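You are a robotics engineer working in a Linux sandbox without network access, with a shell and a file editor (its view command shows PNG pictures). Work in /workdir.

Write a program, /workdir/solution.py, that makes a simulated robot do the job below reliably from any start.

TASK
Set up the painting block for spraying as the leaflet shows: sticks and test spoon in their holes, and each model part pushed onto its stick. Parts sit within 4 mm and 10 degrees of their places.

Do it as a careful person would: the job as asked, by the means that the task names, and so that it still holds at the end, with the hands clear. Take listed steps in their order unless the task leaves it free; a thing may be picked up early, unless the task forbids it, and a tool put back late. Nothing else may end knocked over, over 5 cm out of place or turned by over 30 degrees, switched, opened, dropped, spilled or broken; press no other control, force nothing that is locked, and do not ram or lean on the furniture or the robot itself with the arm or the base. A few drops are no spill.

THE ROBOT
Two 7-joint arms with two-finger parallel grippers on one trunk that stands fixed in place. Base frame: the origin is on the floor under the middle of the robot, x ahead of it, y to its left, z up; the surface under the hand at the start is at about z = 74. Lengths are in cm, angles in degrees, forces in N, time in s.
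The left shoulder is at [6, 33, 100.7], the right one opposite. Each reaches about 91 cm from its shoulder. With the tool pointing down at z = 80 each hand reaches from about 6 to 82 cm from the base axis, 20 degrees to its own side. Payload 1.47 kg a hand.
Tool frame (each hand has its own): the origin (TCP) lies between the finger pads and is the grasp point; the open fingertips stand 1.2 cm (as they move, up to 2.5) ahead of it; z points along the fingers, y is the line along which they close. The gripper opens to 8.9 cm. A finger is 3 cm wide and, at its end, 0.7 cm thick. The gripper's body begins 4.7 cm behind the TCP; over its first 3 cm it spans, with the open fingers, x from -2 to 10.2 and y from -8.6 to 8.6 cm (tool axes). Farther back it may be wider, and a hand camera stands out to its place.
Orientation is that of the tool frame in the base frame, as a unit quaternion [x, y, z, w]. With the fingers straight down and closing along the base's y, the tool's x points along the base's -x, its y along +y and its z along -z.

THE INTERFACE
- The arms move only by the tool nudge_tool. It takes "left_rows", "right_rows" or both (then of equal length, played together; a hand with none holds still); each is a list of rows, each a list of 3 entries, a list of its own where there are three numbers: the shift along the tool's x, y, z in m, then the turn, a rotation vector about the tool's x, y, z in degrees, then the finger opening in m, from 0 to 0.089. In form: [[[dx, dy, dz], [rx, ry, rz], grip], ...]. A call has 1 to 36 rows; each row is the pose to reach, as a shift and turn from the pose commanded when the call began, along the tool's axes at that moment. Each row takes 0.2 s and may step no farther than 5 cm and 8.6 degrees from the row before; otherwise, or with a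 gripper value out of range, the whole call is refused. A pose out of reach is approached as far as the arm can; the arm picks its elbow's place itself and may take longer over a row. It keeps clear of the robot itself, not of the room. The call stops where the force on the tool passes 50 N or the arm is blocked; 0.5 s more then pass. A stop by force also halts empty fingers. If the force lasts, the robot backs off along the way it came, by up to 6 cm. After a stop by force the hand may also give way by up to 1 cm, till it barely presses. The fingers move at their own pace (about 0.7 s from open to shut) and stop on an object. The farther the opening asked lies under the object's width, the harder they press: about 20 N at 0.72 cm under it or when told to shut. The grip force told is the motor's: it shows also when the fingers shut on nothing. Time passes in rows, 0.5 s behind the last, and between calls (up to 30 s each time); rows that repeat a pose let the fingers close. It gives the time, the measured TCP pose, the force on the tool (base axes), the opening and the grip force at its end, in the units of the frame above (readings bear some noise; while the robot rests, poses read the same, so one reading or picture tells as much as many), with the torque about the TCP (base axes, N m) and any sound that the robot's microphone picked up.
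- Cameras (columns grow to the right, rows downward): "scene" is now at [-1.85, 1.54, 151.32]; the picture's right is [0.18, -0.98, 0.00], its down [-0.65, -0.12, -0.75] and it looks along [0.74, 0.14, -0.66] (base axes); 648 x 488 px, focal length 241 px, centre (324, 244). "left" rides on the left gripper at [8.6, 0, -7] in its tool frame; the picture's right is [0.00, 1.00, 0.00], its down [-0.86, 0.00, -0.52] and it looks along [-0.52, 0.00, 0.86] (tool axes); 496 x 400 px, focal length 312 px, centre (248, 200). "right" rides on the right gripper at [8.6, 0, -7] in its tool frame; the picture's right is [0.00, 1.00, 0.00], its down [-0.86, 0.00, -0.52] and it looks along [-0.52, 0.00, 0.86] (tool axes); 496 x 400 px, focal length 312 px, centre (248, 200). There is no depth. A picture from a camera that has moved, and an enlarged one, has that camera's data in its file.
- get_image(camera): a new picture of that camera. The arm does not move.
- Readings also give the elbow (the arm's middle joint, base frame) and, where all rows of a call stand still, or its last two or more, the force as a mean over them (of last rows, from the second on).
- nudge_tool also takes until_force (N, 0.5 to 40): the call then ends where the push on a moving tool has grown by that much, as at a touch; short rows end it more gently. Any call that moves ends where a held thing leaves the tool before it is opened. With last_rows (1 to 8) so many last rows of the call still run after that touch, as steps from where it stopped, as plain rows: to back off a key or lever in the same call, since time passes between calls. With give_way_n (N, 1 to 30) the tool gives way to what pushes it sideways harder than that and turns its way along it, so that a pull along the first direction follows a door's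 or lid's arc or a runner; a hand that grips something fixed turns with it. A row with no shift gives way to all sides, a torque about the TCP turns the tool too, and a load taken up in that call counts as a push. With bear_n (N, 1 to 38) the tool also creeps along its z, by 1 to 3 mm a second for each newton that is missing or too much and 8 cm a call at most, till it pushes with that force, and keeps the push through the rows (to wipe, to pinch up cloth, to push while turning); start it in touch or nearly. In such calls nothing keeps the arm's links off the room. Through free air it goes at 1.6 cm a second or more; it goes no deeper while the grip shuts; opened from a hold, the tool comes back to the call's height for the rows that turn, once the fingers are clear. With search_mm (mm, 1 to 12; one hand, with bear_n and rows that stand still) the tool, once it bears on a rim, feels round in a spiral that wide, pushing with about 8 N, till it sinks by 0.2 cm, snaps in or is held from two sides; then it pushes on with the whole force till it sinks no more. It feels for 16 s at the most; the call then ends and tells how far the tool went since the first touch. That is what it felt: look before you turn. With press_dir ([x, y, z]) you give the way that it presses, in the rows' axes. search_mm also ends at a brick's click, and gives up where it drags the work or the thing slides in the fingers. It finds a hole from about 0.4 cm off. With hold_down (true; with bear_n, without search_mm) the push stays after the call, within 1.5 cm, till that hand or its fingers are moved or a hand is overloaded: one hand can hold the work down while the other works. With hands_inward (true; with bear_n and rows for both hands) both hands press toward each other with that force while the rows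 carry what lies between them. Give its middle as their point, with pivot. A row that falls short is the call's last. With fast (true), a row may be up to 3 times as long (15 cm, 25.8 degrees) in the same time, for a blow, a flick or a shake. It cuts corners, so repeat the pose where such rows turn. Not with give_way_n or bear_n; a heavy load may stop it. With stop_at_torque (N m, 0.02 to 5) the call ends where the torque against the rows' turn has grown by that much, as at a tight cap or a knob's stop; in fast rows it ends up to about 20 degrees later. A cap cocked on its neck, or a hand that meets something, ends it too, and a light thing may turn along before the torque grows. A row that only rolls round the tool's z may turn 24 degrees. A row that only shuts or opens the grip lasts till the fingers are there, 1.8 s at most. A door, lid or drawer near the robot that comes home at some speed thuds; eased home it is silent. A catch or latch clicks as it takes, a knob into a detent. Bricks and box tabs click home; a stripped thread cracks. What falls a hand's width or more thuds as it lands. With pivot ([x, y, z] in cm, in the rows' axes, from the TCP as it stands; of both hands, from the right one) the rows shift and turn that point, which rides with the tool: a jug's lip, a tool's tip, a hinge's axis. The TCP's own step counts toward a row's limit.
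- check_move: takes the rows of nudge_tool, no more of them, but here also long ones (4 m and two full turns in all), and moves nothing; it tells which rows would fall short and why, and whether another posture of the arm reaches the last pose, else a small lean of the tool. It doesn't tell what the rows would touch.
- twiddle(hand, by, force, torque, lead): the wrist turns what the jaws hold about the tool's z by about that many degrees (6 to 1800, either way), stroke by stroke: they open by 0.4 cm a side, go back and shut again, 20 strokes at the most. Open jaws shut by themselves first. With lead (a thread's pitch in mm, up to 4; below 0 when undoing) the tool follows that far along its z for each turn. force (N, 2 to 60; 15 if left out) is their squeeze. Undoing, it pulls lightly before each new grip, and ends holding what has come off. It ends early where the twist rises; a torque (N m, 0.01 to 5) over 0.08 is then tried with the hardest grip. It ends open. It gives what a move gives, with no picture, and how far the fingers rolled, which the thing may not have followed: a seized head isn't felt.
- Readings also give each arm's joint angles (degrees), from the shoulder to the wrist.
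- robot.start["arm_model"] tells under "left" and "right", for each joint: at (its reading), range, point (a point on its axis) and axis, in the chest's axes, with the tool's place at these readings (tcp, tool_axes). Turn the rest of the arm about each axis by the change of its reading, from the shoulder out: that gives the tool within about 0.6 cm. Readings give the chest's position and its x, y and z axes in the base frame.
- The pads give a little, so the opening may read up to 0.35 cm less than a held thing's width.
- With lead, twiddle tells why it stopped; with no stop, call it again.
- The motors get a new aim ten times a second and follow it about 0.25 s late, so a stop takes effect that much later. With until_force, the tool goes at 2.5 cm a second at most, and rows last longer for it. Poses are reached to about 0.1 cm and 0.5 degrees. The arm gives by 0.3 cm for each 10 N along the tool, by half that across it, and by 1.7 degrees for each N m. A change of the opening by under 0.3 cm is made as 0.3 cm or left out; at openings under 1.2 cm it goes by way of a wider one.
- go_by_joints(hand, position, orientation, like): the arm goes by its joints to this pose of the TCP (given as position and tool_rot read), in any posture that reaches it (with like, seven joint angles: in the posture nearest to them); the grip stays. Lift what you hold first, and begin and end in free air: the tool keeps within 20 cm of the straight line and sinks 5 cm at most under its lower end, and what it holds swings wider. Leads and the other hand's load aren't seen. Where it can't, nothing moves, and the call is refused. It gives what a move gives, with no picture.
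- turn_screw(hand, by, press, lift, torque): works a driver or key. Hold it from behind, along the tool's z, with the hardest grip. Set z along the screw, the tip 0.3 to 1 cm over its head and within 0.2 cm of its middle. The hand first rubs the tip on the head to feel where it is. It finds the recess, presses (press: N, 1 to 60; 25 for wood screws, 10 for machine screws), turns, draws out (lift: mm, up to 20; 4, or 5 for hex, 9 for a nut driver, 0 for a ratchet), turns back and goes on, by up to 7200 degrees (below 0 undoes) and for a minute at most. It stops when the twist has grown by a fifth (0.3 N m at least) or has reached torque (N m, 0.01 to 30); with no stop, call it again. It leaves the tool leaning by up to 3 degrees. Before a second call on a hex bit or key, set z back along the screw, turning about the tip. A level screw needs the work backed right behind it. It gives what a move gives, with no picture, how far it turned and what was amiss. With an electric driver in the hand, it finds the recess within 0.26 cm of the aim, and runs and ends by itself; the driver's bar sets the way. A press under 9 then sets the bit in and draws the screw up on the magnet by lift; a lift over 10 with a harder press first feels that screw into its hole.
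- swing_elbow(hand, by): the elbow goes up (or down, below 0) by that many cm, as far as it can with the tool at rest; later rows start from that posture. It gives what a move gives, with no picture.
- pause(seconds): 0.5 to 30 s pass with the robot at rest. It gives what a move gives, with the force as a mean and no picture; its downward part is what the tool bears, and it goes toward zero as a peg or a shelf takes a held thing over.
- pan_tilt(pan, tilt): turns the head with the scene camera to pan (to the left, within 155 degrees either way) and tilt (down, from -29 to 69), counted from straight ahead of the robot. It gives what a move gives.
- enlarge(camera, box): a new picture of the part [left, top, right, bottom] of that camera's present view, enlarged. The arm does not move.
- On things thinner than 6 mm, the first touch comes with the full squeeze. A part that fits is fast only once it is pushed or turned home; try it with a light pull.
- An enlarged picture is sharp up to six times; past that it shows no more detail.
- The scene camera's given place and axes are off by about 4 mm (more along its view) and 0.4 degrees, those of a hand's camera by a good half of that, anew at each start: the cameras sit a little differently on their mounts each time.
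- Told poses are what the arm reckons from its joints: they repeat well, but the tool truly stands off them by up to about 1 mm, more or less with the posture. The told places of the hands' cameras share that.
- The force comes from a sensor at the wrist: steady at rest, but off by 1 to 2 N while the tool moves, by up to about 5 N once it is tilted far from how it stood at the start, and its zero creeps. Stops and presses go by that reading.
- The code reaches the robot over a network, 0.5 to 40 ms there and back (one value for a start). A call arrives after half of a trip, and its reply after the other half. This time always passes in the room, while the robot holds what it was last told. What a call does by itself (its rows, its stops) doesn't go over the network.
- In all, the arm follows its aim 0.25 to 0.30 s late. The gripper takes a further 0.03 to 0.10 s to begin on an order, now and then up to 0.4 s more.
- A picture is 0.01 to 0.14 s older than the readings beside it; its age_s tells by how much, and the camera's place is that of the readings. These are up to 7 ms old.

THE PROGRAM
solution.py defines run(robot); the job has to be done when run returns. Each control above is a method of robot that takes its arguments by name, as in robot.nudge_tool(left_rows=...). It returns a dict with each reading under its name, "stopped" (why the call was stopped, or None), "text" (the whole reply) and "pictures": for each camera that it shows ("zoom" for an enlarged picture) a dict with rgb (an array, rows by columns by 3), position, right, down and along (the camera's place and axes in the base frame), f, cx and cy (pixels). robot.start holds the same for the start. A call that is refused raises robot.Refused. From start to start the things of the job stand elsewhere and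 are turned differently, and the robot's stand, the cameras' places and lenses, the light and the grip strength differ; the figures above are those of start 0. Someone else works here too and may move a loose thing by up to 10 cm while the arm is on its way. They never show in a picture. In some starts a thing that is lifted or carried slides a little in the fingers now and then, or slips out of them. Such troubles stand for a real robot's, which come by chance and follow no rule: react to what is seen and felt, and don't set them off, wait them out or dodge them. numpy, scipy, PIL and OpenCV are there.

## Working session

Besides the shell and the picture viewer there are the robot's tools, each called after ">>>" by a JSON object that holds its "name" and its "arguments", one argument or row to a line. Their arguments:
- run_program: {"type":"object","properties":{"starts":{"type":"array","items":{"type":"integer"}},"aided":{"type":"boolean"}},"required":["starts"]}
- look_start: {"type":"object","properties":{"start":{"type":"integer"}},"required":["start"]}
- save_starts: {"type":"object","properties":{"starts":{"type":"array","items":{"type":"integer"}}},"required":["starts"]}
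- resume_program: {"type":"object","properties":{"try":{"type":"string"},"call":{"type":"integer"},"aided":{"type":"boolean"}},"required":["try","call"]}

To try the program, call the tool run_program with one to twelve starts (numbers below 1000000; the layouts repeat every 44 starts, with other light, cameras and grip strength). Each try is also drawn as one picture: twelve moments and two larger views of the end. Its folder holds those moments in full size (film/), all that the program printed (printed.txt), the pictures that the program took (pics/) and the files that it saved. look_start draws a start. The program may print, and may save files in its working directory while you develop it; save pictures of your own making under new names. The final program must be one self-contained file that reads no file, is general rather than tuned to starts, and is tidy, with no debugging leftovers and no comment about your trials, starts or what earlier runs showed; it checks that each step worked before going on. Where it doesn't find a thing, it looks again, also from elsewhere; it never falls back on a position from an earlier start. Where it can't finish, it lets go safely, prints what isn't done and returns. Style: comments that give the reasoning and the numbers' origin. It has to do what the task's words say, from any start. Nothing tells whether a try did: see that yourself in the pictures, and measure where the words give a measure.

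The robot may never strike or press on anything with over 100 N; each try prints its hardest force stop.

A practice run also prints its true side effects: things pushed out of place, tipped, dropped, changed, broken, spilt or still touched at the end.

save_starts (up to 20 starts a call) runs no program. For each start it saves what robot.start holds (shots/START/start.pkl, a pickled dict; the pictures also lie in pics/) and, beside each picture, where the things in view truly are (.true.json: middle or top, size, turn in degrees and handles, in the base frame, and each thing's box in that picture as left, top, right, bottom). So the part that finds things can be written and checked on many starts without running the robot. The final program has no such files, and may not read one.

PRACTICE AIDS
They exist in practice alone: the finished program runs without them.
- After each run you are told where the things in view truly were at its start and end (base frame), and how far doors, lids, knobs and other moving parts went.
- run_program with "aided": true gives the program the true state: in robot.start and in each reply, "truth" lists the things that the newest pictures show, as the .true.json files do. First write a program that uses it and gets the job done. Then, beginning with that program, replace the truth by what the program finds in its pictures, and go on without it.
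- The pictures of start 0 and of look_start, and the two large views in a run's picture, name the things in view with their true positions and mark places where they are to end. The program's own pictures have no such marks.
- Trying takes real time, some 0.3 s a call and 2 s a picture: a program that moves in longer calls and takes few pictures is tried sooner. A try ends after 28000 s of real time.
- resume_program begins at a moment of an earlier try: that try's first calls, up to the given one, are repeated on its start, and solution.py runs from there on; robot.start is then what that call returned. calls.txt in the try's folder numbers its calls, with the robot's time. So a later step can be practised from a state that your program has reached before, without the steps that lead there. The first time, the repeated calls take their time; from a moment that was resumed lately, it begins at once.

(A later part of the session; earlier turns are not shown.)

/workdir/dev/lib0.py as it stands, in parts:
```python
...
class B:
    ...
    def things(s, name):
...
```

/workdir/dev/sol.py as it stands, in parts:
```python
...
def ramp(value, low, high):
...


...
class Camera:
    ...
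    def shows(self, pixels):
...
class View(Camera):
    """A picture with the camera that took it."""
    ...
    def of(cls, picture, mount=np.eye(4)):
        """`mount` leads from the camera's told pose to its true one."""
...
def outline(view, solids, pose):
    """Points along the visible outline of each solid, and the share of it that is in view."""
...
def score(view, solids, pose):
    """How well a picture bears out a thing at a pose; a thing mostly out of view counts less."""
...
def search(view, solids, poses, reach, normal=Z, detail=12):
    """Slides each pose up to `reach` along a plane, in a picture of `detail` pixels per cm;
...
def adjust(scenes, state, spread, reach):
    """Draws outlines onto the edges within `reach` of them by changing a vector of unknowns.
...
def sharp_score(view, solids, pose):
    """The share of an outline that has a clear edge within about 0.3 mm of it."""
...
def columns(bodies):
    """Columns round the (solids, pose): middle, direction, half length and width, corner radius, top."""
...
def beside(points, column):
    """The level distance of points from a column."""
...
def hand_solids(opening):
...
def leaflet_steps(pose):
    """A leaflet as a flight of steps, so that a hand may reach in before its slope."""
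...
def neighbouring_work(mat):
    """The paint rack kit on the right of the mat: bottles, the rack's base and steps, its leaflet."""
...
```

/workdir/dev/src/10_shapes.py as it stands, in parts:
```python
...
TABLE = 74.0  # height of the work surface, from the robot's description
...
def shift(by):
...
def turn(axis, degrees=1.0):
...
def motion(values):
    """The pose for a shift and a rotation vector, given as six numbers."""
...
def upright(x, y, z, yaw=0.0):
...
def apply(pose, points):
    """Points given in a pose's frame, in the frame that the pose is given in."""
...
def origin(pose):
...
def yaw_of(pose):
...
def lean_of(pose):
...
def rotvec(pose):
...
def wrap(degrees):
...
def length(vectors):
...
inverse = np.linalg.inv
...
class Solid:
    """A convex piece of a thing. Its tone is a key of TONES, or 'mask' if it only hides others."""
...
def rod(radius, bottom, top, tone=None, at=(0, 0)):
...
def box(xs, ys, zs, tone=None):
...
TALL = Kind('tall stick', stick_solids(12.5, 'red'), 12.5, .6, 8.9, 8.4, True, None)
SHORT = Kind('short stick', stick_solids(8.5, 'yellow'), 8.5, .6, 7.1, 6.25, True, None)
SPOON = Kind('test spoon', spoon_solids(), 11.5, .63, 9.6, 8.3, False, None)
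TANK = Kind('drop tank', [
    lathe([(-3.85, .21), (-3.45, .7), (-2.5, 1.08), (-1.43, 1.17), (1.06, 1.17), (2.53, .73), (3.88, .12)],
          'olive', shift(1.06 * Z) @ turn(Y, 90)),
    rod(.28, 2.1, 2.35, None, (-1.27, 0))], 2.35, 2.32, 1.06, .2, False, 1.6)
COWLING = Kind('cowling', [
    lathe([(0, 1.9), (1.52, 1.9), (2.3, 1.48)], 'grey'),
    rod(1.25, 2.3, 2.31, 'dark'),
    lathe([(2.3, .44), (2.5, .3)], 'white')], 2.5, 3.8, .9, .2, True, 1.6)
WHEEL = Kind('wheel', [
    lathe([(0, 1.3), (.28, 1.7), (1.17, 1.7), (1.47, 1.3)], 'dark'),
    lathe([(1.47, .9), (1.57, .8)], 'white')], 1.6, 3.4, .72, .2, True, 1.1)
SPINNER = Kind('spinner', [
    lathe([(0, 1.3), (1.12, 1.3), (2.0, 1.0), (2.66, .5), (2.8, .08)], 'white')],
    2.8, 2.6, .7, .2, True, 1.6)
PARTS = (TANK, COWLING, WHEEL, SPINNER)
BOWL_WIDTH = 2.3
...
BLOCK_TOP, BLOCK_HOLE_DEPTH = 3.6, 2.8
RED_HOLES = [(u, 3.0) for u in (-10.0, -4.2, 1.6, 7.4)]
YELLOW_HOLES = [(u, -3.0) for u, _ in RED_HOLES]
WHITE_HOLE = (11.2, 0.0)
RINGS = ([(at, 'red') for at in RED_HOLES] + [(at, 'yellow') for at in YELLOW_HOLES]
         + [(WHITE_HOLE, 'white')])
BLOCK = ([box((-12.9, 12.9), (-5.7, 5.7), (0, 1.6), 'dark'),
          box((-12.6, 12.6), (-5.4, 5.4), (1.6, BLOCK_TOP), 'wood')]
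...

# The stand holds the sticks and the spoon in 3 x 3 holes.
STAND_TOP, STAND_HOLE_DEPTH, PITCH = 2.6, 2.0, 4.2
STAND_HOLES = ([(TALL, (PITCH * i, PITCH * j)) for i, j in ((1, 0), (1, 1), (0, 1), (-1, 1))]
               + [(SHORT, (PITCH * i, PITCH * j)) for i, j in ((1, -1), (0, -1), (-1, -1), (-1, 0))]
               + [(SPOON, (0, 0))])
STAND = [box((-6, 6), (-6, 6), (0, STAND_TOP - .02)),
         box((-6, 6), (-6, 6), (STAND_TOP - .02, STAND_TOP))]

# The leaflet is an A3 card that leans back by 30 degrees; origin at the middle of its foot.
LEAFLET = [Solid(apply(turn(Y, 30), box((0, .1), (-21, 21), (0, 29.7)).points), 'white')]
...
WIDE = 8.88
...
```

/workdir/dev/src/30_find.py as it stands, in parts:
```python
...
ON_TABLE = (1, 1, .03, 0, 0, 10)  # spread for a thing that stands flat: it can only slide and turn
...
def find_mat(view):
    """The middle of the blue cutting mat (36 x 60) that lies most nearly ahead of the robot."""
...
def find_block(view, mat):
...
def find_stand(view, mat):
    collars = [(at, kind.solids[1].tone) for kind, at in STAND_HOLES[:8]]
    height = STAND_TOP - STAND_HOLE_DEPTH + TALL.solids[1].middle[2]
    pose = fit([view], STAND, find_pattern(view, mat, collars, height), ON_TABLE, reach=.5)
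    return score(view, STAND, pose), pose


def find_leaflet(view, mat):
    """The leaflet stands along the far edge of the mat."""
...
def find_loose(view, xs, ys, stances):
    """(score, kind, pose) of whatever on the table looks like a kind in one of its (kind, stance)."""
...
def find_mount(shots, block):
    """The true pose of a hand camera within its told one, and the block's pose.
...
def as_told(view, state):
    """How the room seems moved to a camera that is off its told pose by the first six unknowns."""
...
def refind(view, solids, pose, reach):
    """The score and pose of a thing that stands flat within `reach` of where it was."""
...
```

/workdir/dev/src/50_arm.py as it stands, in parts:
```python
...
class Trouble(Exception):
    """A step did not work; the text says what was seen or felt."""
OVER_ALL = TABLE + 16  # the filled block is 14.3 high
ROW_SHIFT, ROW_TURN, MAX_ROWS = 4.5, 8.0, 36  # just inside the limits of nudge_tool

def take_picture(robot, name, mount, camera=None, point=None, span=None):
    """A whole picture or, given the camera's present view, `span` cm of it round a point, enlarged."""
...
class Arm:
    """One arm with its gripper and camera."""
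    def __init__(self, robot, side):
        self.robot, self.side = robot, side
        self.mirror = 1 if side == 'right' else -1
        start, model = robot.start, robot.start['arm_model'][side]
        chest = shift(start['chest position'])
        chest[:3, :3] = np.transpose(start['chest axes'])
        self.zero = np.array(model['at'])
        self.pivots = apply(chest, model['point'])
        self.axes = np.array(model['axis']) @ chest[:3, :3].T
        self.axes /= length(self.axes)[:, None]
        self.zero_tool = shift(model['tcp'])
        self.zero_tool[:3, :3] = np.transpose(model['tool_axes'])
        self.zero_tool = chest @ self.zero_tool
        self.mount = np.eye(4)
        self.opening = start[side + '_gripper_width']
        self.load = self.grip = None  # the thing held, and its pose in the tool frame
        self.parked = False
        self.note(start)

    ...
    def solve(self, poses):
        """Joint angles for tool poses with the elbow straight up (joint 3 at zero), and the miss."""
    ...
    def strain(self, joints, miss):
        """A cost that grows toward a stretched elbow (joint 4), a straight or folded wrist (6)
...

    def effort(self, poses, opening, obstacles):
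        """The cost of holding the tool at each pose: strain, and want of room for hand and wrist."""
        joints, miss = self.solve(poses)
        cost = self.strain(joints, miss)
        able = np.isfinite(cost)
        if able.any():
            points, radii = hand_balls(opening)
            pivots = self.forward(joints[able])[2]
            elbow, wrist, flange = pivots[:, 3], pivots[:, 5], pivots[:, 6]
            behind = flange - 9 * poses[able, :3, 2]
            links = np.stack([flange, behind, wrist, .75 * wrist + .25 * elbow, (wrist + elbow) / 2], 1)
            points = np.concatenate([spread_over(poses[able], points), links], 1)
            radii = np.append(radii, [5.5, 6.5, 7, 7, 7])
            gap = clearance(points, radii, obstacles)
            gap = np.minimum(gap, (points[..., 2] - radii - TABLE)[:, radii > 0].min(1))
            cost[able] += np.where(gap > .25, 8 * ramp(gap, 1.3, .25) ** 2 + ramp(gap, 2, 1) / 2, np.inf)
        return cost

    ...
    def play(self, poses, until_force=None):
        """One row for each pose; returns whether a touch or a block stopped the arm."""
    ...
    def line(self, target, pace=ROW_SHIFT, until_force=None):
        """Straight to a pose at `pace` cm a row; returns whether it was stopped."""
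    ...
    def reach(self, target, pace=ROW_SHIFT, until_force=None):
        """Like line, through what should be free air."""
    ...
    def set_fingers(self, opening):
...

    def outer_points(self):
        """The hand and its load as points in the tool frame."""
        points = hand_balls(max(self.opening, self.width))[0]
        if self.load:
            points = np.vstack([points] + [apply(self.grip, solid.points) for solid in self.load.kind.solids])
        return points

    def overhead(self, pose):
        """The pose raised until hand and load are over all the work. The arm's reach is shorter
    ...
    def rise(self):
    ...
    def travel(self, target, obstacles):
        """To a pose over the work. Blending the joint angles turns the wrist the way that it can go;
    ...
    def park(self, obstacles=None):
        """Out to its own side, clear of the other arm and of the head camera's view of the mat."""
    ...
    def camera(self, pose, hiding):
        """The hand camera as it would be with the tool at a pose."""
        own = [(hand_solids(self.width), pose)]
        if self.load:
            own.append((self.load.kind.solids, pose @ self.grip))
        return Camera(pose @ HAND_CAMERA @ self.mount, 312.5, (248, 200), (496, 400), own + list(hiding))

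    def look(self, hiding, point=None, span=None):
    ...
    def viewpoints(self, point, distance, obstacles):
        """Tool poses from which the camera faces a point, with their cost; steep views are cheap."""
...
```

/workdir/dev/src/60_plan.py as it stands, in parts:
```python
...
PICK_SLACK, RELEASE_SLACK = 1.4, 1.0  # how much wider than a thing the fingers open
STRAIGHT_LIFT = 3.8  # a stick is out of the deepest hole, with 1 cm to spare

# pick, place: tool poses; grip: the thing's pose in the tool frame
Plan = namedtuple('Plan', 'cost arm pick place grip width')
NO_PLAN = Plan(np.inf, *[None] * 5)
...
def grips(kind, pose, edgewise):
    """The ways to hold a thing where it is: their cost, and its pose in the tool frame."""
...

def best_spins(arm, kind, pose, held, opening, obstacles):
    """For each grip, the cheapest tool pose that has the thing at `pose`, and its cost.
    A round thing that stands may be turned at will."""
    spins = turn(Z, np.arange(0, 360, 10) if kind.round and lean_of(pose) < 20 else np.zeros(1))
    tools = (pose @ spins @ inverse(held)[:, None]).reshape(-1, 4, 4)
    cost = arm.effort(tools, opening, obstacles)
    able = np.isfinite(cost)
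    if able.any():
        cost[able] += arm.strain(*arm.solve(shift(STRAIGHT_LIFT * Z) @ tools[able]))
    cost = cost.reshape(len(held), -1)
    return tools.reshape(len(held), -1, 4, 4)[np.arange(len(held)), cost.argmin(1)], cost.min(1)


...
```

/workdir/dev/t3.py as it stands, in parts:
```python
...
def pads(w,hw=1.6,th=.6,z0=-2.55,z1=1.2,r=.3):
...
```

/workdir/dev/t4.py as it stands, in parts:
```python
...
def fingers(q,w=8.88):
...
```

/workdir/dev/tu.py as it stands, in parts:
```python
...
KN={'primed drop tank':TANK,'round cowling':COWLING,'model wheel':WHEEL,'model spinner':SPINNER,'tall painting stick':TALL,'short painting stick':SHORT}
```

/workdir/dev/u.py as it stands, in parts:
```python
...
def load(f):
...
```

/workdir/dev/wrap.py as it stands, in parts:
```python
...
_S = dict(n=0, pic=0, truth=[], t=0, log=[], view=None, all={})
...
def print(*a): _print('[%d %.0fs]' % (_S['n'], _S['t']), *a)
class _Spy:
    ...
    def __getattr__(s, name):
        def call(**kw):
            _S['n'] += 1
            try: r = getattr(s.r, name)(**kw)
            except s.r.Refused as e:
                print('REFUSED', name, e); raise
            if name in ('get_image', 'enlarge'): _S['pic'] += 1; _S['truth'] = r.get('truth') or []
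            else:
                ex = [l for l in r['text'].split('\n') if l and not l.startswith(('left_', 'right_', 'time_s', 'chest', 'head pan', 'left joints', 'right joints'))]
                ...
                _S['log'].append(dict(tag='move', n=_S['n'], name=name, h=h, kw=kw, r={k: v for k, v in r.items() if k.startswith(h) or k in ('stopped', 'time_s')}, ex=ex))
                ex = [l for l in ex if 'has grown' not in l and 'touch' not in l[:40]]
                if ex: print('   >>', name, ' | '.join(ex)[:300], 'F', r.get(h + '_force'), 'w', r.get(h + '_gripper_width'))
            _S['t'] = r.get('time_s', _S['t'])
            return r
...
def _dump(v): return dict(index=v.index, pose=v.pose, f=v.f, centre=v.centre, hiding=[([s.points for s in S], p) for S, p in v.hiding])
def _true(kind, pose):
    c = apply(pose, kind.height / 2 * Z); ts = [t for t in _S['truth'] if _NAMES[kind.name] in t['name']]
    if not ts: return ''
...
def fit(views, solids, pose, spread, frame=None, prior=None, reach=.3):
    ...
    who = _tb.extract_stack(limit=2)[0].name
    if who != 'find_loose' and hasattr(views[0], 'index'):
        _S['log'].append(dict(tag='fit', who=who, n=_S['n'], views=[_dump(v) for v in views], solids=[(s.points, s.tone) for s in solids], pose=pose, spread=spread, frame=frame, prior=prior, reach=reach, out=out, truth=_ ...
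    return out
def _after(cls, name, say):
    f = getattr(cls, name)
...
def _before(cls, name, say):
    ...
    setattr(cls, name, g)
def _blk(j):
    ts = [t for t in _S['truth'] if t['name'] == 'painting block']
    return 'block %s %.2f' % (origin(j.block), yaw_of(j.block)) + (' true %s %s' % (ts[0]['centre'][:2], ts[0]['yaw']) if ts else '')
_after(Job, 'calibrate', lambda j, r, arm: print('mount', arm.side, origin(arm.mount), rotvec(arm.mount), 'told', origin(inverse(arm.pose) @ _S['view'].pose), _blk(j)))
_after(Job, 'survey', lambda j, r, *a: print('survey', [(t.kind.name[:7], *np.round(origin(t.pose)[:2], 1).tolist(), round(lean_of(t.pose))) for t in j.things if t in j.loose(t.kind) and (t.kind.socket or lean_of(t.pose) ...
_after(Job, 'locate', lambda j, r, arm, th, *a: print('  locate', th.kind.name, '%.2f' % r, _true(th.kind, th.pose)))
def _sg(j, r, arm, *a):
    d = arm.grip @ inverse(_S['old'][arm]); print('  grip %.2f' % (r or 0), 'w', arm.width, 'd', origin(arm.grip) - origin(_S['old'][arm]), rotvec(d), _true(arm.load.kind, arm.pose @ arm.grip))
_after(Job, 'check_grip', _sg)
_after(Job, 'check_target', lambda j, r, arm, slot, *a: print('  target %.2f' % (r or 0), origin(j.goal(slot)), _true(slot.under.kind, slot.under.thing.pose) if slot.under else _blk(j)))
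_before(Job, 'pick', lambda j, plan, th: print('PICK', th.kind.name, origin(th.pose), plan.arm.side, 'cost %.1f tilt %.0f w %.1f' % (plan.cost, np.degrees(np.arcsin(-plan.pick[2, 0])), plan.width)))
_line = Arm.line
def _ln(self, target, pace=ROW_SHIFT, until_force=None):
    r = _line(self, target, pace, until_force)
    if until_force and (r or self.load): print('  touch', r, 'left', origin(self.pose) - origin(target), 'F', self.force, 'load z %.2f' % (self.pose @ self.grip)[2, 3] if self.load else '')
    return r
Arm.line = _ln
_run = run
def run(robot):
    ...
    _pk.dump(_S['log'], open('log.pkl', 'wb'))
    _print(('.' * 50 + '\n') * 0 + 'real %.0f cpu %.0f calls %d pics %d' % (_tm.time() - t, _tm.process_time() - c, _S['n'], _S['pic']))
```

```bash
cd /workdir/dev; python3 - <<'EOF'
s=open('src/10_shapes.py').read()
a=s.index("BLOCK = (["); b=s.index("# The stand holds")
s=s[:a]+'''

def hole_marks(at, top, ring=None):
    """The mouth of a hole, and the coloured ring round it."""
    return [rod(.31, top + .01, top + .02, 'dark', at)] + ([rod(.86, top, top + .01, ring, at)] if ring else [])


BLOCK = [box((-12.9, 12.9), (-5.7, 5.7), (0, 1.6), 'dark'),
         box((-12.6, 12.6), (-5.4, 5.4), (1.6, BLOCK_TOP), 'wood')]
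BLOCK += [mark for at, tone in RINGS for mark in hole_marks(at, BLOCK_TOP, tone)]

'''+s[b:]
s=s.replace("""         box((-6, 6), (-6, 6), (STAND_TOP - .02, STAND_TOP))]
""","""         box((-6, 6), (-6, 6), (STAND_TOP - .02, STAND_TOP))]
STAND += [mark for _, at in STAND_HOLES for mark in hole_marks(at, STAND_TOP)]
""")
open('src/10_shapes.py','w').write(s)
s=open('src/30_find.py').read()
s=s.replace("fit([view], STAND, find_pattern","fit([view], STAND[:2], find_pattern").replace("score(view, STAND, pose), pose","score(view, STAND[:2], pose), pose")
open('src/30_find.py','w').write(s)
s=open('src/50_arm.py').read()
s=s.replace("def effort(self, poses, opening, obstacles):","def effort(self, poses, opening, obstacles, least_gap=.25):").replace("np.where(gap > .25,","np.where(gap > least_gap,")
s=s.replace("self.load = self.grip = None  # the thing held, and its pose in the tool frame","self.load = self.grip = self.load_width = None  # the thing held, its pose in the tool frame")
s=s.replace("""    def outer_points(self):""","""    def holds(self):
        return self.width > self.load_width - PADS_GIVE

    def outer_points(self):""")
s=s.replace("ROW_SHIFT, ROW_TURN, MAX_ROWS =","PADS_GIVE = .38  # the opening may read 0.35 under a held thing's width\nROW_SHIFT, ROW_TURN, MAX_ROWS =")
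s=s.replace("hand_solids(self.width)","hand_solids(round(self.width, 2))")
open('src/50_arm.py','w').write(s)

s=open('src/60_plan.py').read()
a=s.index("def best_spins")
s=s[:a]+'''def spins(kind, pose, free=False):
    """The poses that are as good as this one: a round thing that stands may be turned at will."""
    return pose @ turn(Z, np.arange(0, 360, 10) if free or kind.round and lean_of(pose) < 20 else np.zeros(1))


def best_tools(arm, poses, held, opening, obstacles, least_gap=.25):
    """For each grip, the cheapest tool pose that has the thing at one of the poses, and its cost."""
    tools = (poses @ inverse(held)[:, None]).reshape(-1, 4, 4)
    cost = arm.effort(tools, opening, obstacles, least_gap)
    able = np.isfinite(cost)
    if able.any():
        cost[able] += arm.strain(*arm.solve(shift(STRAIGHT_LIFT * Z) @ tools[able]))
    cost = cost.reshape(len(held), -1)
    return tools.reshape(len(held), -1, 4, 4)[np.arange(len(held)), cost.argmin(1)], cost.min(1)


def plan_move(arms, thing, goals, obstacles, best=NO_PLAN):
    """The cheapest way for one hand to take a thing to one of the poses, if it is cheaper than `best`."""
    kind, batches = thing.kind, []
    for edgewise in (False, True) if kind is SPOON else (False,):
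        options = sorted(grips(kind, thing.pose, edgewise), key=lambda option: option[0])
        size = 300 // max(len(goals), 3)
        for arm, first in itertools.product(arms, range(0, len(options), size)):
            cost, held = map(np.array, zip(*options[first:first + size]))
            batches.append((cost + arm.parked / 2, held, arm, BOWL_WIDTH if edgewise else kind.width))
    for cost, held, arm, width in sorted(batches, key=lambda batch: batch[0][0]):
        if cost[0] >= best.cost - .3:
            break
        picks, pick_cost = best_tools(arm, spins(kind, thing.pose), held, width + PICK_SLACK, obstacles)
        able = cost + pick_cost < best.cost
        if able.any():
            places, place_cost = best_tools(arm, goals, held[able], width + RELEASE_SLACK, obstacles)
            total = (cost + pick_cost)[able] + place_cost
            i = total.argmin()
            if total[i] < best.cost:
                best = Plan(total[i], arm, thing, picks[able][i], places[i], width)
    return best
'''
s=s.replace("""# pick, place: tool poses; grip: the thing's pose in the tool frame
Plan = namedtuple('Plan', 'cost arm pick place grip width')""","""Plan = namedtuple('Plan', 'cost arm thing pick place width')  # pick and place are tool poses""")
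open('src/60_plan.py','w').write(s)
EOF
rm src/70_job.py
cat > src/70_bench.py <<'EOF'


# ----------------------------------------------------------------- the bench

SEEN = .45  # a true match scores 0.6 to 0.85, bare table or another thing mostly under 0.4


class Thing:
    def __init__(self, kind, pose):
        self.kind, self.pose = kind, pose

    def middle(self):
        return apply(self.pose, self.kind.height / 2 * Z)


class Fixture:
    """The block or the stand: something flat with holes."""

    def __init__(self, name, solids, top, depth):
        self.name, self.solids, self.top, self.depth = name, solids, top, depth
        self.pose, self.slots = np.eye(4), []

    def move(self, pose):
        for slot in self.slots:
            if slot.thing:
                slot.thing.pose = pose @ inverse(self.pose) @ slot.thing.pose
        self.pose = pose


class Slot:
    """A place for a thing: in a hole of a fixture, or on the stick of the slot `under`."""

    def __init__(self, fixture, kind, hole, ring=None, under=None):
        self.fixture, self.kind, self.hole, self.under = fixture, kind, hole, under
        self.marks = hole_marks(hole, fixture.top, ring)
        self.depth = kind.socket or fixture.depth
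        self.thing = None
        fixture.slots.append(self)

    def __str__(self):
        number = [slot for slot in self.fixture.slots if slot.kind is self.kind].index(self) + 1
        return f'{self.kind.name} {number}'

    def stick(self):
        return self.under and self.under.thing

    def pivot(self):
        """The middle of the hole, about which a stick leans in its play."""
        return shift(apply(self.fixture.pose, [*self.hole, self.fixture.top - self.fixture.depth / 2]))

    def ideal(self):
        """The pose that the leaflet shows. Tanks lie across the block, tails away from the yellow
        row; the spoon has its back to that row."""
        height = self.fixture.top - self.fixture.depth + (self.under.kind.height - self.depth if self.under else 0)
        return self.fixture.pose @ upright(*self.hole, height, 90 if self.kind is TANK else 0)

    def goal(self):
        """The ideal pose, moved to where the top of the stick leans."""
        if not self.stick():
            return self.ideal()
        top = self.under.kind.height * Z
        return shift(apply(self.stick().pose, top) - apply(self.under.ideal(), top)) @ self.ideal()


def make_block():
    """The block with its slots in the order of the leaflet's steps 2 to 6."""
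    block = Fixture('block', BLOCK, BLOCK_TOP, BLOCK_HOLE_DEPTH)

    def add_row(kind, holes, ring, parts):
        for stick, part in zip([Slot(block, kind, hole, ring) for hole in holes], parts * 2):
            Slot(block, part, stick.hole, under=stick)

    add_row(TALL, RED_HOLES, 'red', (TANK, COWLING))
    Slot(block, SPOON, WHITE_HOLE, 'white')
    add_row(SHORT, YELLOW_HOLES, 'yellow', (WHEEL, SPINNER))
    return block


def make_stand():
    stand = Fixture('stand', STAND, STAND_TOP, STAND_HOLE_DEPTH)
    for kind, hole in STAND_HOLES:
        slot = Slot(stand, kind, hole)
        slot.thing = Thing(kind, slot.ideal())
    return stand


class Bench:
    """What is where, and the looks that keep that up to date."""

    def __init__(self, robot):
        self.robot = robot
        self.arms = [Arm(robot, 'right'), Arm(robot, 'left')]
        self.block, self.stand = make_block(), make_stand()
        self.things = [slot.thing for slot in self.stand.slots]
        self.head_mount = np.eye(4)
        self.mat = self.leaflet = None

    def slot_of(self, thing):
        return next((slot for slot in self.block.slots + self.stand.slots if slot.thing is thing), None)

    def unplaced(self, *kinds):
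        return [thing for thing in self.things if thing.kind in kinds and self.slot_of(thing) not in self.block.slots]

    def missing(self, kind):
        return sum(slot.kind is kind for slot in self.block.slots) - sum(thing.kind is kind for thing in self.things)

    def take_out(self, thing):
        if self.slot_of(thing):
            self.slot_of(thing).thing = None

    def forget(self, thing):
        self.take_out(thing)
        self.things.remove(thing)

    def bodies(self, *without):
        without += tuple(arm.load for arm in self.arms)
        return ([(fixture.solids[:2], fixture.pose) for fixture in (self.block, self.stand) if fixture not in without]
                + [(thing.kind.solids, thing.pose) for thing in self.things if thing not in without])

    def obstacles(self, *without):
        return columns(self.bodies(*without) + [leaflet_steps(self.leaflet)] + neighbouring_work(self.mat))

    def obstacles_to_come(self):
        return columns([(slot.kind.solids, slot.ideal()) for slot in self.block.slots if not slot.thing])

    def free_spots(self, thing):
        """Places on the mat with room round them; first those that both arms reach with ease."""
        cells = np.mgrid[-13:11, -26:25].reshape(2, -1).T
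        points = self.mat + np.pad(cells, ((0, 0), (0, 1)))
        obstacles = np.array(self.obstacles(thing) + self.obstacles_to_come())
        room = (beside(points[:, None], obstacles.T) - np.minimum(obstacles[:, 6] - TABLE, 14) / 4).min(1)
        worth = np.minimum(room, 6.5) - length(points - [50, 0, TABLE]) / 10
        worth[room < thing.kind.solids[0].radius] = -np.inf
        spots = []
        while np.isfinite(worth.max()) and len(spots) < 5:
            spots.append(shift(points[worth.argmax()]))
            worth[length(points - origin(spots[-1])) < 7] = -np.inf
        return spots

    def take_turn(self, arm):
        """One arm works at a time."""
        for other in self.arms:
            if other is not arm:
                other.park(self.obstacles())

    # Looking round

    def head_view(self, whole=None, point=None, span=None):
        return take_picture(self.robot, 'scene', self.head_mount, whole, point, span)

    def find_fixtures(self):
        """Finds mat, leaflet, block and stand with the head camera; returns the view of the mat."""
        for pan, tilt in ((10, 50), (25, 42), (-5, 56)):
            self.robot.pan_tilt(pan=pan, tilt=tilt)
            whole = self.head_view()
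            mat = find_mat(whole)
            if mat is None:
                continue
            close = self.head_view(whole, mat + 2 * X + 2 * Z, 62)
            (block_score, block), (stand_score, stand) = find_block(close, mat), find_stand(close, mat)
            if min(block_score, stand_score) > SEEN:
                self.mat, self.leaflet = mat, find_leaflet(whole, mat)
                self.block.move(block)
                self.stand.move(stand)
                return close
        raise Trouble('the block and the stand of sticks are not to be seen')

    def calibrate(self, arm):
        """Looks at the block with the hand turned three ways, to learn how its camera really sits."""
        self.take_turn(arm)
        obstacles = self.obstacles()
        middle = origin(self.block.pose) + BLOCK_TOP * Z
        poses, cost = map(np.concatenate, zip(*[arm.viewpoints(middle, far, obstacles) for far in (29, 38)]))
        if not len(poses):
            raise Trouble(f'the {arm.side} hand cannot get a look at the block')
        cost = cost + length(origin(poses) - middle) / 4
        shots = []
        arm.opening = WIDE
        for _ in range(3):
            arm.travel(poses[cost.argmin()], obstacles)
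            shots.append((arm.look([]), arm.pose))
            cost = cost + 8 * ramp(length(rotvec(inverse(arm.pose) @ poses)), 120, 0)
        arm.mount, block = find_mount(shots, self.block.pose)
        self.block.move(block)

    def prepare(self):
        for arm in self.arms:
            arm.park()
        close = self.find_fixtures()
        as_seen = self.block.pose
        for arm in self.arms:
            self.calibrate(arm)
        # The hands have found the block to a mm, and that shows how far off the head camera is.
        first = np.append(close.axes @ (origin(as_seen) - origin(self.block.pose)), np.zeros(3))
        scenes = [(close, BLOCK, lambda state: as_told(close, state) @ self.block.pose)]
        self.head_mount = inverse(motion(adjust(scenes, first, (.4, .4, .8, .4, .4, .4), .5)))
        self.take_turn(None)
        self.find_fixtures()
        self.survey()

    def survey(self):
        """Finds the things on the table anew."""
        self.take_turn(None)
        self.things = [thing for thing in self.things if self.slot_of(thing)]
        view = self.head_view(self.head_view(), self.mat + 2 * X + 2 * Z, 62)
        view.hiding = self.bodies() + [(LEAFLET, self.leaflet)]
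        xs, ys = self.mat[0] + np.array([-20, 32]), self.mat[1] + np.array([-35, 31])
        self.accept(find_loose(view, xs, ys, [(kind, np.eye(4)) for kind in PARTS]))

    def accept(self, found):
        for value, kind, pose in sorted(found, key=lambda item: -item[0]):
            thing = Thing(kind, pose)
            taken = np.array(columns(self.bodies() + [leaflet_steps(self.leaflet)]))
            if value > .55 and self.missing(kind) and beside(thing.middle(), taken.T).min() > .5:
                self.things.append(thing)

    # Looking closely

    def check_fixture(self, arm, fixture):
        """Measures a fixture in the arm's present posture, so that the arm's own error drops out."""
        view = arm.look(self.bodies(fixture))
        level = shift((TABLE - fixture.pose[2, 3]) * Z) @ fixture.pose
        value, pose = refind(view, fixture.solids, level, .8)
        if value < SEEN:  # someone has moved it
            _, pose = search(view, fixture.solids, level @ turn(Z, np.arange(-45, 46, 3)), 11, detail=4)
            value, pose = refind(view, fixture.solids, pose, 1.5)
        if value < SEEN:
            raise Trouble(f'the {fixture.name} is no longer where it was')
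        fixture.move(pose)
        return value

    def check_hole(self, arm, slot):
        fixture = slot.fixture
        view = arm.look(self.bodies(fixture), apply(fixture.pose, slot.marks[0].middle), 6)
        pose = fit([view], slot.marks, fixture.pose, (.08, .08, 0, 0, 0, 0), reach=.2)
        if score(view, slot.marks, pose) > SEEN:
            fixture.move(pose)
        return score(view, slot.marks, pose)

    def locate(self, arm, thing, reach=.6):
        """Refines a thing's pose with the hand camera; returns whether it is there."""
        kind, slot = thing.kind, self.slot_of(thing)
        view = arm.look(self.bodies(thing), thing.middle(), max(2 * kind.solids[0].radius, kind.height) + 2 * reach + 1)
        yaws = (0,) if kind.round else (-12, -6, 0, 6, 12)
        if slot is None:
            _, pose = search(view, kind.solids, [thing.pose], reach)
            pose = fit([view], kind.solids, pose, ON_TABLE)
        elif slot.under is None:
            leans = [(0, 0, 0, a, b, yaw) for a in np.arange(-3, 3.1, .75) for b in np.arange(-3, 3.1, .75)
                     for yaw in yaws if np.hypot(a, b) < 7 / slot.depth]
            prior = upright(*origin(slot.ideal()), yaw_of(thing.pose))
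            pose = best_fit(view, kind.solids, prior, (.06, .06, .03, 1.5, 1.5, 8), slot.pivot(), leans)
        else:
            prior = upright(*origin(slot.ideal()), yaw_of(thing.pose))
            moves = [(x, y, 0, 0, 0, yaw) for x in (-.25, 0, .25) for y in (-.25, 0, .25) for yaw in yaws]
            pose = best_fit(view, kind.solids, prior, (.3, .3, .1, 3, 3, 15), shift(origin(prior) + Z), moves)
        value = score(view, kind.solids, pose)
        if value > .35:
            thing.pose = pose
        return value

    def check_grip(self, arm):
        """Measures how the held thing sits in the fingers. They leave it free to slide and turn
        only in the plane of their pads."""
        kind, pose = arm.load.kind, arm.pose @ arm.grip
        if not arm.holds():
            raise Trouble(f'the {kind.name} has left the fingers')
        view = arm.look([], apply(pose, kind.height / 2 * Z), max(2 * kind.solids[0].radius, kind.height) + 2)
        view.hiding = view.hiding[:1]
        # In the shade of the fingers white and grey say nothing.
        solids = [Solid(solid.points, None if solid.tone in ('white', 'grey') else solid.tone) for solid in kind.solids]
        frame = upright(*apply(pose, kind.hold * Z), yaw_of(arm.pose @ turn(Z, 90)) - 90)
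        near = [(x, 0, 0, 0, a, 0) for x in (-.3, 0, .3) for a in (-3, -1.5, 0, 1.5, 3)]
        far = [(x, 0, z, 0, a, 0) for x in (-.7, -.35, 0, .35, .7) for z in (-1, -.5, 0, .4) for a in range(-12, 13, 3)]
        kept = best_fit(view, solids, pose, (.15, .06, .05, .6, 2, 2), frame, near)
        slid = best_fit(view, solids, pose, (.3, .06, .3, .6, 6, 2), frame, far)
        # One picture tells little about depth, so a slide is believed only where it fits clearly better.
        if sharp_score(view, solids, slid) > sharp_score(view, solids, kept) + .08:
            kept = slid
        arm.grip = inverse(arm.pose) @ kept
        return sharp_score(view, solids, kept)

    def vantage(self, arm, pose, solids, target, hiding):
        """A pose over the work near the given one, from which the hand camera sees most of a target."""
        across = pose[:3, 1] * [1, 1, 0]
        steps = np.array([a * across + b * np.cross(across, Z) for a in (0, -5, 5, -8, 8) for b in (0, -4, 4)])
        poses = shift(steps) @ arm.overhead(pose)
        seen = np.array([outline(arm.camera(pose, hiding), solids, target).seen for pose in poses])
        cost = arm.effort(poses, arm.width, self.obstacles()) / 30 + length(steps) / 60 - seen
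        return poses[cost.argmin()]
EOF
cat > src/80_job.py <<'EOF'


# ------------------------------------------------------------------- the job

AWKWARD = 9  # a plan that costs more leaves under 4 mm of room, or has the arm near a limit
# Where to try after meeting a rim: (toward the camera, sideways). Holes catch from 1.7 mm off.
PROBES = ((0, 0), (0, 0), (.2, 0), (-.2, 0), (0, .2), (0, -.2), (.4, 0), (-.4, 0))


class Job(Bench):

    # Handling

    def pick(self, plan):
        arm, thing, kind, slot = plan.arm, plan.thing, plan.thing.kind, self.slot_of(plan.thing)
        self.take_turn(arm)
        tool = inverse(thing.pose) @ plan.pick
        arm.opening = plan.width + PICK_SLACK
        arm.travel(self.vantage(arm, plan.pick, kind.solids, thing.pose, self.bodies(thing)), self.obstacles())
        if slot:
            self.check_fixture(arm, slot.fixture)
        self.confirm(plan, tool, 1.6)
        arm.reach(arm.overhead(thing.pose @ tool))
        arm.reach(shift((kind.height - kind.floor + 1.2) * Z) @ thing.pose @ tool, 2.5)
        self.confirm(plan, tool, .6)
        arm.reach(thing.pose @ tool, .4, until_force=6)
        arm.set_fingers(0)
        if abs(arm.width - plan.width) > PADS_GIVE:
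            width = arm.width
            arm.set_fingers(plan.width + PICK_SLACK)
            raise Trouble(f'the fingers closed to {width} cm instead of on the {kind.name}')
        arm.load, arm.load_width, arm.grip = thing, plan.width, inverse(arm.pose) @ thing.pose
        self.take_out(thing)
        arm.reach(shift(STRAIGHT_LIFT * (thing.pose[:3, 2] if slot else Z)) @ arm.pose, 1.0)

    def confirm(self, plan, tool, reach):
        """Makes sure that the thing to pick is still where the plan expects it."""
        if self.locate(plan.arm, plan.thing, reach) < .35:
            self.forget(plan.thing)
            raise Trouble(f'the {plan.thing.kind.name} is no longer where it was')
        if length(origin(plan.thing.pose @ tool) - origin(plan.pick)) > 1:
            raise Trouble(f'the {plan.thing.kind.name} is not quite where it was')

    def mount(self, arm, place, slot):
        """Brings the held thing into its hole or onto its stick. Thing and target are measured
        by the same camera just before, so that its errors cancel."""
        thing, stick = arm.load, slot.stick()
        spin = turn(Z, yaw_of(inverse(slot.goal()) @ place @ arm.grip) if thing.kind.round else 0)

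        def tool(height):
            return shift(height * Z) @ slot.goal() @ spin @ inverse(arm.grip)

        target = (stick.kind.solids, stick.pose) if stick else (slot.marks, slot.fixture.pose)
        arm.travel(self.vantage(arm, tool(0), *target, self.bodies(stick)), self.obstacles())
        self.check_fixture(arm, slot.fixture)
        if stick:
            self.locate(arm, stick)
        self.check_grip(arm)
        opening = arm.load_width + RELEASE_SLACK
        if np.isinf(arm.effort(tool(0)[None], opening, self.obstacles(stick), 0)):
            raise Trouble(f'as the {thing.kind.name} now sits in the fingers, they have no room')
        arm.reach(arm.overhead(tool(0)))
        across = place[:3, 1] * [1, 1, 0]
        for forth, aside in PROBES:
            arm.reach(tool(slot.depth + .8), 2.0)
            self.locate(arm, stick) if stick else self.check_hole(arm, slot)
            self.check_grip(arm)
            probe = shift(forth * np.cross(Z, across) + aside * across)
            arm.reach(probe @ tool(slot.depth + .4), .3)
            arm.line(probe @ tool(-.8), .15, until_force=5)
            short = arm.pose[2, 3] - tool(0)[2, 3]
            if short < slot.depth - .5 or not arm.holds():
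                break
            # The rim's height is known, so the touch tells how low the thing hangs in the fingers.
            arm.grip = inverse(arm.pose) @ shift((slot.depth - short) * Z) @ arm.pose @ arm.grip
        else:
            raise Trouble(f'the {thing.kind.name} stops on the rim')
        if short > .15:
            arm.line(probe @ tool(-.8), .15, until_force=9)
        slot.thing = thing
        self.let_go(arm)

    def let_go(self, arm):
        thing = arm.load
        thing.pose, arm.load = arm.pose @ arm.grip, None
        arm.set_fingers(arm.load_width + RELEASE_SLACK)
        arm.reach(shift(STRAIGHT_LIFT * Z) @ arm.pose, 1.0)
        arm.rise()
        if not self.slot_of(thing):
            thing.pose = upright(*origin(thing.pose)[:2], TABLE, yaw_of(thing.pose))
        if self.locate(arm, thing) < .35:
            self.forget(thing)
            raise Trouble(f'the {thing.kind.name} is not where the fingers left it')

    def set_down(self, arm, place):
        """Stands the held part on the table."""
        pose = place @ arm.grip
        pose = upright(*origin(pose)[:2], TABLE, yaw_of(pose))
        arm.travel(arm.overhead(place), self.obstacles())
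        self.check_grip(arm)
        arm.reach(shift(3.5 * Z) @ pose @ inverse(arm.grip), 2.5)
        arm.line(shift(-.4 * Z) @ pose @ inverse(arm.grip), .25, until_force=4)
        self.let_go(arm)

    # Deciding

    def plan_for(self, slot, thing, best=NO_PLAN):
        obstacles = self.obstacles(thing, slot.stick())
        return plan_move(self.arms, thing, spins(thing.kind, slot.goal()), obstacles, best)

    def stopovers(self, thing):
        """(poses, slot) where a thing can wait: parts on the mat, sticks and spoon in the stand."""
        if thing.kind in PARTS:
            return [(spins(thing.kind, spot, True), None) for spot in self.free_spots(thing)]
        return [(spins(thing.kind, slot.ideal()), slot) for slot in self.stand.slots if not slot.thing]

    def plan_relay(self, slot, limit):
        """The first of two moves that together cost less than `limit`, and the slot that it ends in."""
        best = NO_PLAN, None
        for thing in self.unplaced(slot.kind):
            obstacles = self.obstacles(thing, slot.stick())
            for poses, stop in self.stopovers(thing):
                for choice in [poses] if thing.kind.round else poses[::3, None]:
                    if limit < 3:
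                        return best
                    first = plan_move(self.arms, thing, choice, obstacles, NO_PLAN._replace(cost=limit))
                    second = first.arm and plan_move(self.arms, Thing(thing.kind, choice[0]), spins(thing.kind, slot.goal()),
                                                     obstacles, NO_PLAN._replace(cost=limit - first.cost))
                    if second and second.arm:
                        best, limit = (first, stop), first.cost + second.cost - 1.5
        return best

    def carry(self, plan, slot):
        self.pick(plan)
        self.mount(plan.arm, plan.place, slot) if slot else self.set_down(plan.arm, plan.place)

    def fill(self, slot):
        plan = NO_PLAN
        for thing in self.unplaced(slot.kind):
            plan = self.plan_for(slot, thing, plan)
        if plan.cost > AWKWARD:
            relay, stop = self.plan_relay(slot, plan.cost - 4)
            if relay.arm:
                return self.carry(relay, stop)
        if not plan.arm:
            raise Trouble(f'no hand can bring a {slot.kind.name} there')
        self.carry(plan, slot)

    def clear_the_way(self):
        """Moves parts aside that the things on the block would later wall in."""
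        for thing in self.unplaced(*PARTS):
            obstacles = self.obstacles(thing)
            later = plan_move(self.arms, thing, spins(thing.kind, thing.pose), obstacles + self.obstacles_to_come())
            if later.cost > 1.5 * AWKWARD:
                plan = NO_PLAN._replace(cost=later.cost / 2 - 3)
                for poses, _ in self.stopovers(thing)[:3]:
                    plan = plan if plan.arm else plan_move(self.arms, thing, poses, obstacles, plan)
                if plan.arm:
                    self.carry(plan, None)

    def recover(self):
        """Gets the hands empty and over the work, and looks anew."""
        for arm in self.arms:
            if arm.load:
                arm.set_fingers(0)
                if arm.holds():
                    self.put_away(arm)
                else:
                    self.forget(arm.load)
                    arm.load = None
        self.survey()

    def put_away(self, arm):
        options = []
        for poses, slot in self.stopovers(arm.load):
            tools, cost = best_tools(arm, poses, arm.grip[None], arm.load_width + RELEASE_SLACK, self.obstacles())
            options.append((cost[0] + len(options) / 2, tools[0], slot))
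        _, place, slot = min(options, key=lambda option: option[0])
        self.mount(arm, place, slot) if slot else self.set_down(arm, place)

    def attempt(self, name, action, *arguments):
        try:
            action(*arguments)
        except (Trouble, self.robot.Refused) as trouble:
            print(f'{name}: {trouble}')
            self.recover()

    def work(self):
        self.prepare()
        self.attempt('clearing the way', self.clear_the_way)
        for slot in self.block.slots:
            for _ in range(4):
                if not slot.thing and (slot.stick() or not slot.under) and self.unplaced(slot.kind):
                    self.attempt(slot, self.fill, slot)
        self.take_turn(None)


def run(robot):
    Job(robot).work()
EOF
python3 - <<'EOF'
s=open('/workdir/dev/wrap.py').read()
a=s.index("def _blk")
s=s[:a]+'''def _blk(j):
    ts = [t for t in _S['truth'] if t['name'] == 'painting block']
    return 'block %s %.2f' % (origin(j.block.pose), yaw_of(j.block.pose)) + (' true %s %s' % (ts[0]['centre'][:2], ts[0]['yaw']) if ts else '')
_after(Bench, 'calibrate', lambda j, r, arm: print('mount', arm.side, origin(arm.mount), rotvec(arm.mount), _blk(j)))
def _sv(j, r, *a):
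    _S['job'] = j
    print('survey', [(t.kind.name[:5], *np.round(origin(t.pose)[:2], 1).tolist(), round(lean_of(t.pose))) for t in j.things if not j.slot_of(t)])
    print('TRUE', [(t['name'].split()[-1][:5], *t['centre'], t['tilt']) for t in _S['truth'] if t['centre'][2] < 78 or t['tilt'] > 8])
_after(Bench, 'survey', _sv)
_after(Bench, 'locate', lambda j, r, arm, th, *a: print('  locate', th.kind.name, '%.2f' % r, _true(th.kind, th.pose), *(('off', (origin(th.pose) - origin(j.slot_of(th).ideal())), '%.1f' % wrap(yaw_of(th.pose) - yaw_of(j.slot_of(th).ideal())) if not th.kind.round else '') if j.slot_of(th) and (th.kind.socket or th.kind is SPOON) else ())))
def _sg(j, r, arm, *a):
    k = arm.load.kind; d = arm.grip @ inverse(_S['old'][arm]); print('  grip %.2f' % (r or 0), 'w', arm.width, 'd', apply(arm.grip, k.hold * Z) - apply(_S['old'][arm], k.hold * Z), rotvec(d), _true(k, arm.pose @ arm.grip))
_after(Bench, 'check_grip', _sg)
_after(Bench, 'check_fixture', lambda j, r, arm, f: print('  fixture %.2f' % (r or 0), _blk(j) if f is j.block else ('stand %s %.2f' % (origin(f.pose), yaw_of(f.pose)))))
_after(Bench, 'check_hole', lambda j, r, arm, slot: print('  hole %.2f' % (r or 0), origin(slot.fixture.pose)))
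_before(Job, 'carry', lambda j, plan, slot: print('PICK', plan.thing.kind.name, origin(plan.thing.pose), plan.arm.side, 'cost %.1f tilt %.0f w %.1f' % (plan.cost, np.degrees(np.arcsin(-plan.pick[2, 0])), plan.width), '->', (slot.fixture.name, str(slot)) if slot else ('TABLE', origin(plan.place)), 'cpu %.0f' % _tm.process_time()))
'''+s[s.index("_line = Arm.line"):]
s=s.replace("'has grown' not in l and 'touch' not in l[:40]","'changed by as much' not in l")
s=s.replace("c = apply(pose, kind.height / 2 * Z); ts","c = apply(pose, {'cowling': 1.15, 'wheel': .75, 'drop tank': 1.1}.get(kind.name, kind.height / 2) * Z); ts")
s=s.replace("""    if who != 'find_loose' and""","""    if who not in ('find_loose', 'best_fit', '<listcomp>') and""")
s=s.replace("def _after(","""_bf = best_fit
def best_fit(view, solids, prior, spread, frame, starts):
    out = _bf(view, solids, prior, spread, frame, starts)
    _S['log'].append(dict(tag='fit', who=_tb.extract_stack(limit=2)[0].name, n=_S['n'], views=[_dump(view)], solids=[(s.points, s.tone) for s in solids], pose=prior, spread=spread, frame=frame, prior=prior, starts=starts, out=out, truth=_S['truth']))
    return out
def _after(""",1)
s=s.replace("('.' * 50 + '\\n') * 0","' ' * 5000 + '\\n'")
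open('/workdir/dev/wrap.py','w').write(s)
EOF
./build.sh dev/wrap.py; tail -3 wrap.py; cat > t7.py <<'EOF'
from tu import *
import json
class R: Refused=KeyError
def truth(s):
    out={}
    for f in glob.glob(f'../shots/{s}/pics/*.true.json'):
        j=json.load(open(f))
        for t in (j if isinstance(j,list) else j.get('things',[])): out[(t['name'],tuple(t['centre']))]=t
    o=[]
    for t in out.values():
        if all(length(np.array(t['centre'])-u['centre'])>1 for u in o): o.append(t)
    return o
class Dry(Job):
    def prepare(s): pass
    def recover(s): s.out.append('FAIL')
    def inspect(s,*a): pass
    def take_turn(s,arm):
        for a in s.arms: a.parked=a is not arm
    def carry(s,p,slot):
        k=p.thing.kind; s.take_turn(p.arm)
        s.out.append('%s%s:%.0f%s%.0f'%('' if slot in s.block.slots else 'RELAY-',k.name[:2],p.cost,p.arm.side[0],np.degrees(np.arcsin(-p.pick[2,0]))))
        s.take_out(p.thing); p.thing.pose=p.place@inverse(p.pick)@p.thing.pose
        if slot: slot.thing=p.thing
def make(s):
    r=R(); r.start=pickle.load(open(f'../shots/{s}/start.pkl','rb')); j=Dry(r); j.out=[]
    tr=truth(s); full=View.of(r.start['pictures']['scene']); j.mat=find_mat(full)
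    tb=[x for x in tr if x['name']=='painting block']; st=[x for x in tr if 'stick' in x['name']]
    if j.mat is None or not tb: return None
    j.leaflet=find_leaflet(full,j.mat); j.block.move(upright(*tb[0]['centre'][:2],TABLE,tb[0]['yaw']))
    j.stand.move(upright(*np.mean([x['centre'][:2] for x in st],0),TABLE,st[0]['yaw']))
    j.things+=[Thing(KN[t['name']],upright(*t['centre'][:2],TABLE,t['yaw'])) for t in tr if t['name'] in KN and 'stick' not in t['name']]
    return j
if __name__=='__main__':
  for s in map(int,sys.argv[1:]):
    j=make(s); t0=time.time()
    if j: j.work(); print(s,*j.out,'t%.0f'%(time.time()-t0),flush=True)
EOF
export OMP_NUM_THREADS=1; timeout 560 python3 t7.py 0 1 2 3 4 5 6 7 8 9 > /tmp/a.txt & timeout 560 python3 t7.py 10 11 12 13 14 15 16 17 18 19; wait; cat /tmp/a.txt
```

```text
    except Exception: _print(_tb.format_exc())
    _pk.dump(_S['log'], open('log.pkl', 'wb'))
    _print(' ' * 5000 + '\n' + 'real %.0f cpu %.0f calls %d pics %d' % (_tm.time() - t, _tm.process_time() - c, _S['n'], _S['pic']))
10 RELAY-dr:11r24 ta:1l-5 ta:0l-10 ta:0l-15 ta:1l-20 dr:0l-5 co:1l-20 RELAY-dr:1r-15 dr:1r-15 te:5l-32 sh:2l-5 sh:1l-15 sh:2l-5 sh:1l-15 wh:0l-5 sp:1l-5 wh:1l-5 sp:1r-10 t18
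cowling 1: no hand can bring a cowling there
cowling 1: no hand can bring a cowling there
cowling 1: no hand can bring a cowling there
cowling 1: no hand can bring a cowling there
cowling 2: no hand can bring a cowling there
cowling 2: no hand can bring a cowling there
cowling 2: no hand can bring a cowling there
cowling 2: no hand can bring a cowling there
11 ta:0l-10 ta:1l-10 ta:0l-10 ta:1l-20 dr:0l-5 FAIL FAIL FAIL FAIL RELAY-dr:8r-40 dr:2l10 FAIL FAIL FAIL FAIL te:5l-26 sh:1l5 sh:1l10 sh:2l5 sh:4l-20 wh:0l-0 sp:3l-32 wh:2l-20 sp:9r-56 t46
12 ta:0l-0 ta:0l-0 ta:0l-0 ta:0l-0 dr:0l-0 co:8r5 dr:1r-0 te:1l-0 sh:1l5 sh:1l10 sh:1l5 sh:1l10 wh:1r-10 sp:1r5 wh:6l24 sp:1l-15 t18
13 ta:0l-0 ta:0l-0 ta:0l-0 ta:0l-5 dr:0l-10 co:0l-0 dr:3r-26 te:1l-5 sh:2l-5 sh:1l-15 sh:2l-5 sh:1l-10 wh:0l-5 sp:1l-5 wh:4r16 sp:1r-10 t17
14 ta:0l-0 ta:0l-0 ta:0l-0 ta:0l-0 dr:0l10 co:0l5 dr:3r-26 te:1l-0 sh:2l-5 sh:1l-15 sh:2l-5 sh:1l-10 wh:0l-5 sp:1l-5 wh:6l10 sp:1l-5 t22
drop tank 2: no hand can bring a drop tank there
drop tank 2: no hand can bring a drop tank there
drop tank 2: no hand can bring a drop tank there
drop tank 2: no hand can bring a drop tank there
15 ta:0l-5 ta:0l-5 ta:0l-10 ta:1l-15 dr:1l-15 co:0l-10 FAIL FAIL FAIL FAIL te:2l24 sh:2l-5 sh:0l-10 sh:0l-0 sh:0l-0 wh:1l-5 sp:1l-0 wh:2r-20 sp:1r-10 t42
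16 ta:0l-15 ta:0l-5 ta:0l-0 ta:0l-0 dr:4l-15 co:0l-5 dr:1l-0 te:0l-0 sh:3l16 sh:1l10 sh:1l5 sh:1l10 wh:6l-26 sp:1l-5 wh:1l-0 sp:1l-10 t20
17 ta:0l-0 ta:0l-0 ta:0l-0 ta:0l-0 dr:0l5 co:0l-0 dr:1l-0 co:6l24 te:1l-5 sh:1l5 sh:1l10 sh:1l5 sh:1l10 wh:0l-0 sp:1l5 wh:1l10 sp:1l-0 t17
18 ta:0l-0 ta:0l-0 ta:0l-0 ta:0l-0 dr:0l-0 co:0l5 dr:1l-0 te:0l-5 sh:1l5 sh:1l10 sh:1l5 sh:1l5 wh:1r-5 sp:1r-5 wh:1r-15 sp:1l-5 t16
19 ta:0l-0 ta:0l-0 ta:0l-0 ta:0l-0 dr:1l-20 co:0l-0 dr:2r-5 te:1l-0 sh:2l-5 sh:1l-15 sh:2l-5 sh:1l-10 wh:0l-5 sp:1l-5 wh:1r-0 sp:10l-48 t18
0 ta:0l-0 ta:0l-0 ta:0l-0 ta:0l-0 dr:1l10 co:0l-0 dr:2l5 co:3r-32 te:2l5 sh:2l-0 sh:1l10 sh:1l5 sh:1l10 wh:0l-0 sp:1l5 wh:1l5 sp:1l-0 t19
drop tank 2: no hand can bring a drop tank there
drop tank 2: no hand can bring a drop tank there
drop tank 2: no hand can bring a drop tank there
drop tank 2: no hand can bring a drop tank there
1 ta:0l-10 ta:0l-0 ta:0l-0 ta:0l-0 dr:2l-26 co:0l-15 FAIL FAIL FAIL FAIL te:0l-0 sh:1l5 sh:0l-10 sh:0l-0 sh:0l-0 wh:0l-5 sp:1l-0 wh:0l-0 sp:0l-5 t51
2 RELAY-wh:0l-10 ta:0l-0 ta:0l-0 ta:0l-0 ta:0l-0 dr:0l-0 co:0l-0 dr:1l-0 te:0l-0 sh:2l-5 sh:1l-15 sh:2l-5 sh:1l-10 wh:0l-5 sp:1l-5 wh:1l-10 sp:1l10 t19
3 RELAY-sp:0l-10 ta:0l-0 ta:0l-0 ta:0l-0 ta:0l-0 dr:0l-0 co:0l-0 dr:4r-26 te:1l-0 sh:2l-5 sh:1l-15 sh:2l-5 sh:1l-10 wh:0l-0 sp:1l-5 wh:1l5 sp:1l-5 t17
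4 ta:0l-0 ta:0l-0 ta:0l-0 ta:0l-0 dr:0l-0 co:0l-5 dr:2r-15 te:1l-0 sh:1l5 sh:1l10 sh:1l5 sh:1l10 wh:0l5 sp:1l5 wh:1l-5 sp:1l-5 t19
5 ta:0l-10 ta:1l-15 ta:0l-15 ta:1l-20 dr:1l-20 co:1l-15 RELAY-dr:2r-32 dr:3l-20 te:4l-15 sh:2l-5 sh:1l-15 sh:2l-5 sh:1l-10 wh:0l-5 sp:1l-5 wh:1l-0 sp:1l-5 t29
6 ta:0l-0 ta:0l-5 ta:0l-10 ta:1l-15 dr:0l-0 co:0l-5 RELAY-dr:13r-48 dr:2l-15 te:2l-26 sh:2l-5 sh:1l-15 sh:2l-5 sh:1l-10 wh:1l5 sp:1l-5 wh:1r-5 sp:1r-5 t25
drop tank 2: no hand can bring a drop tank there
drop tank 2: no hand can bring a drop tank there
drop tank 2: no hand can bring a drop tank there
drop tank 2: no hand can bring a drop tank there
7 ta:0l-0 ta:0l-0 ta:0l-0 ta:1l10 dr:0l5 co:0l5 FAIL FAIL FAIL FAIL te:0l10 sh:2l-5 sh:1l16 sh:1l16 sh:1l16 wh:0l-5 sp:1l-0 wh:0l-0 sp:1r-0 t74
8 ta:1l-15 ta:0l-10 ta:0l-5 ta:0l-0 dr:1r-0 co:0r-5 dr:4r-26 te:1l-0 sh:13r-15 RELAY-sh:0l-0 sh:13r-15 sh:10l-10 sh:2l-10 wh:1r-10 sp:6r-15 wh:2l-15 sp:2l-10 t295
```

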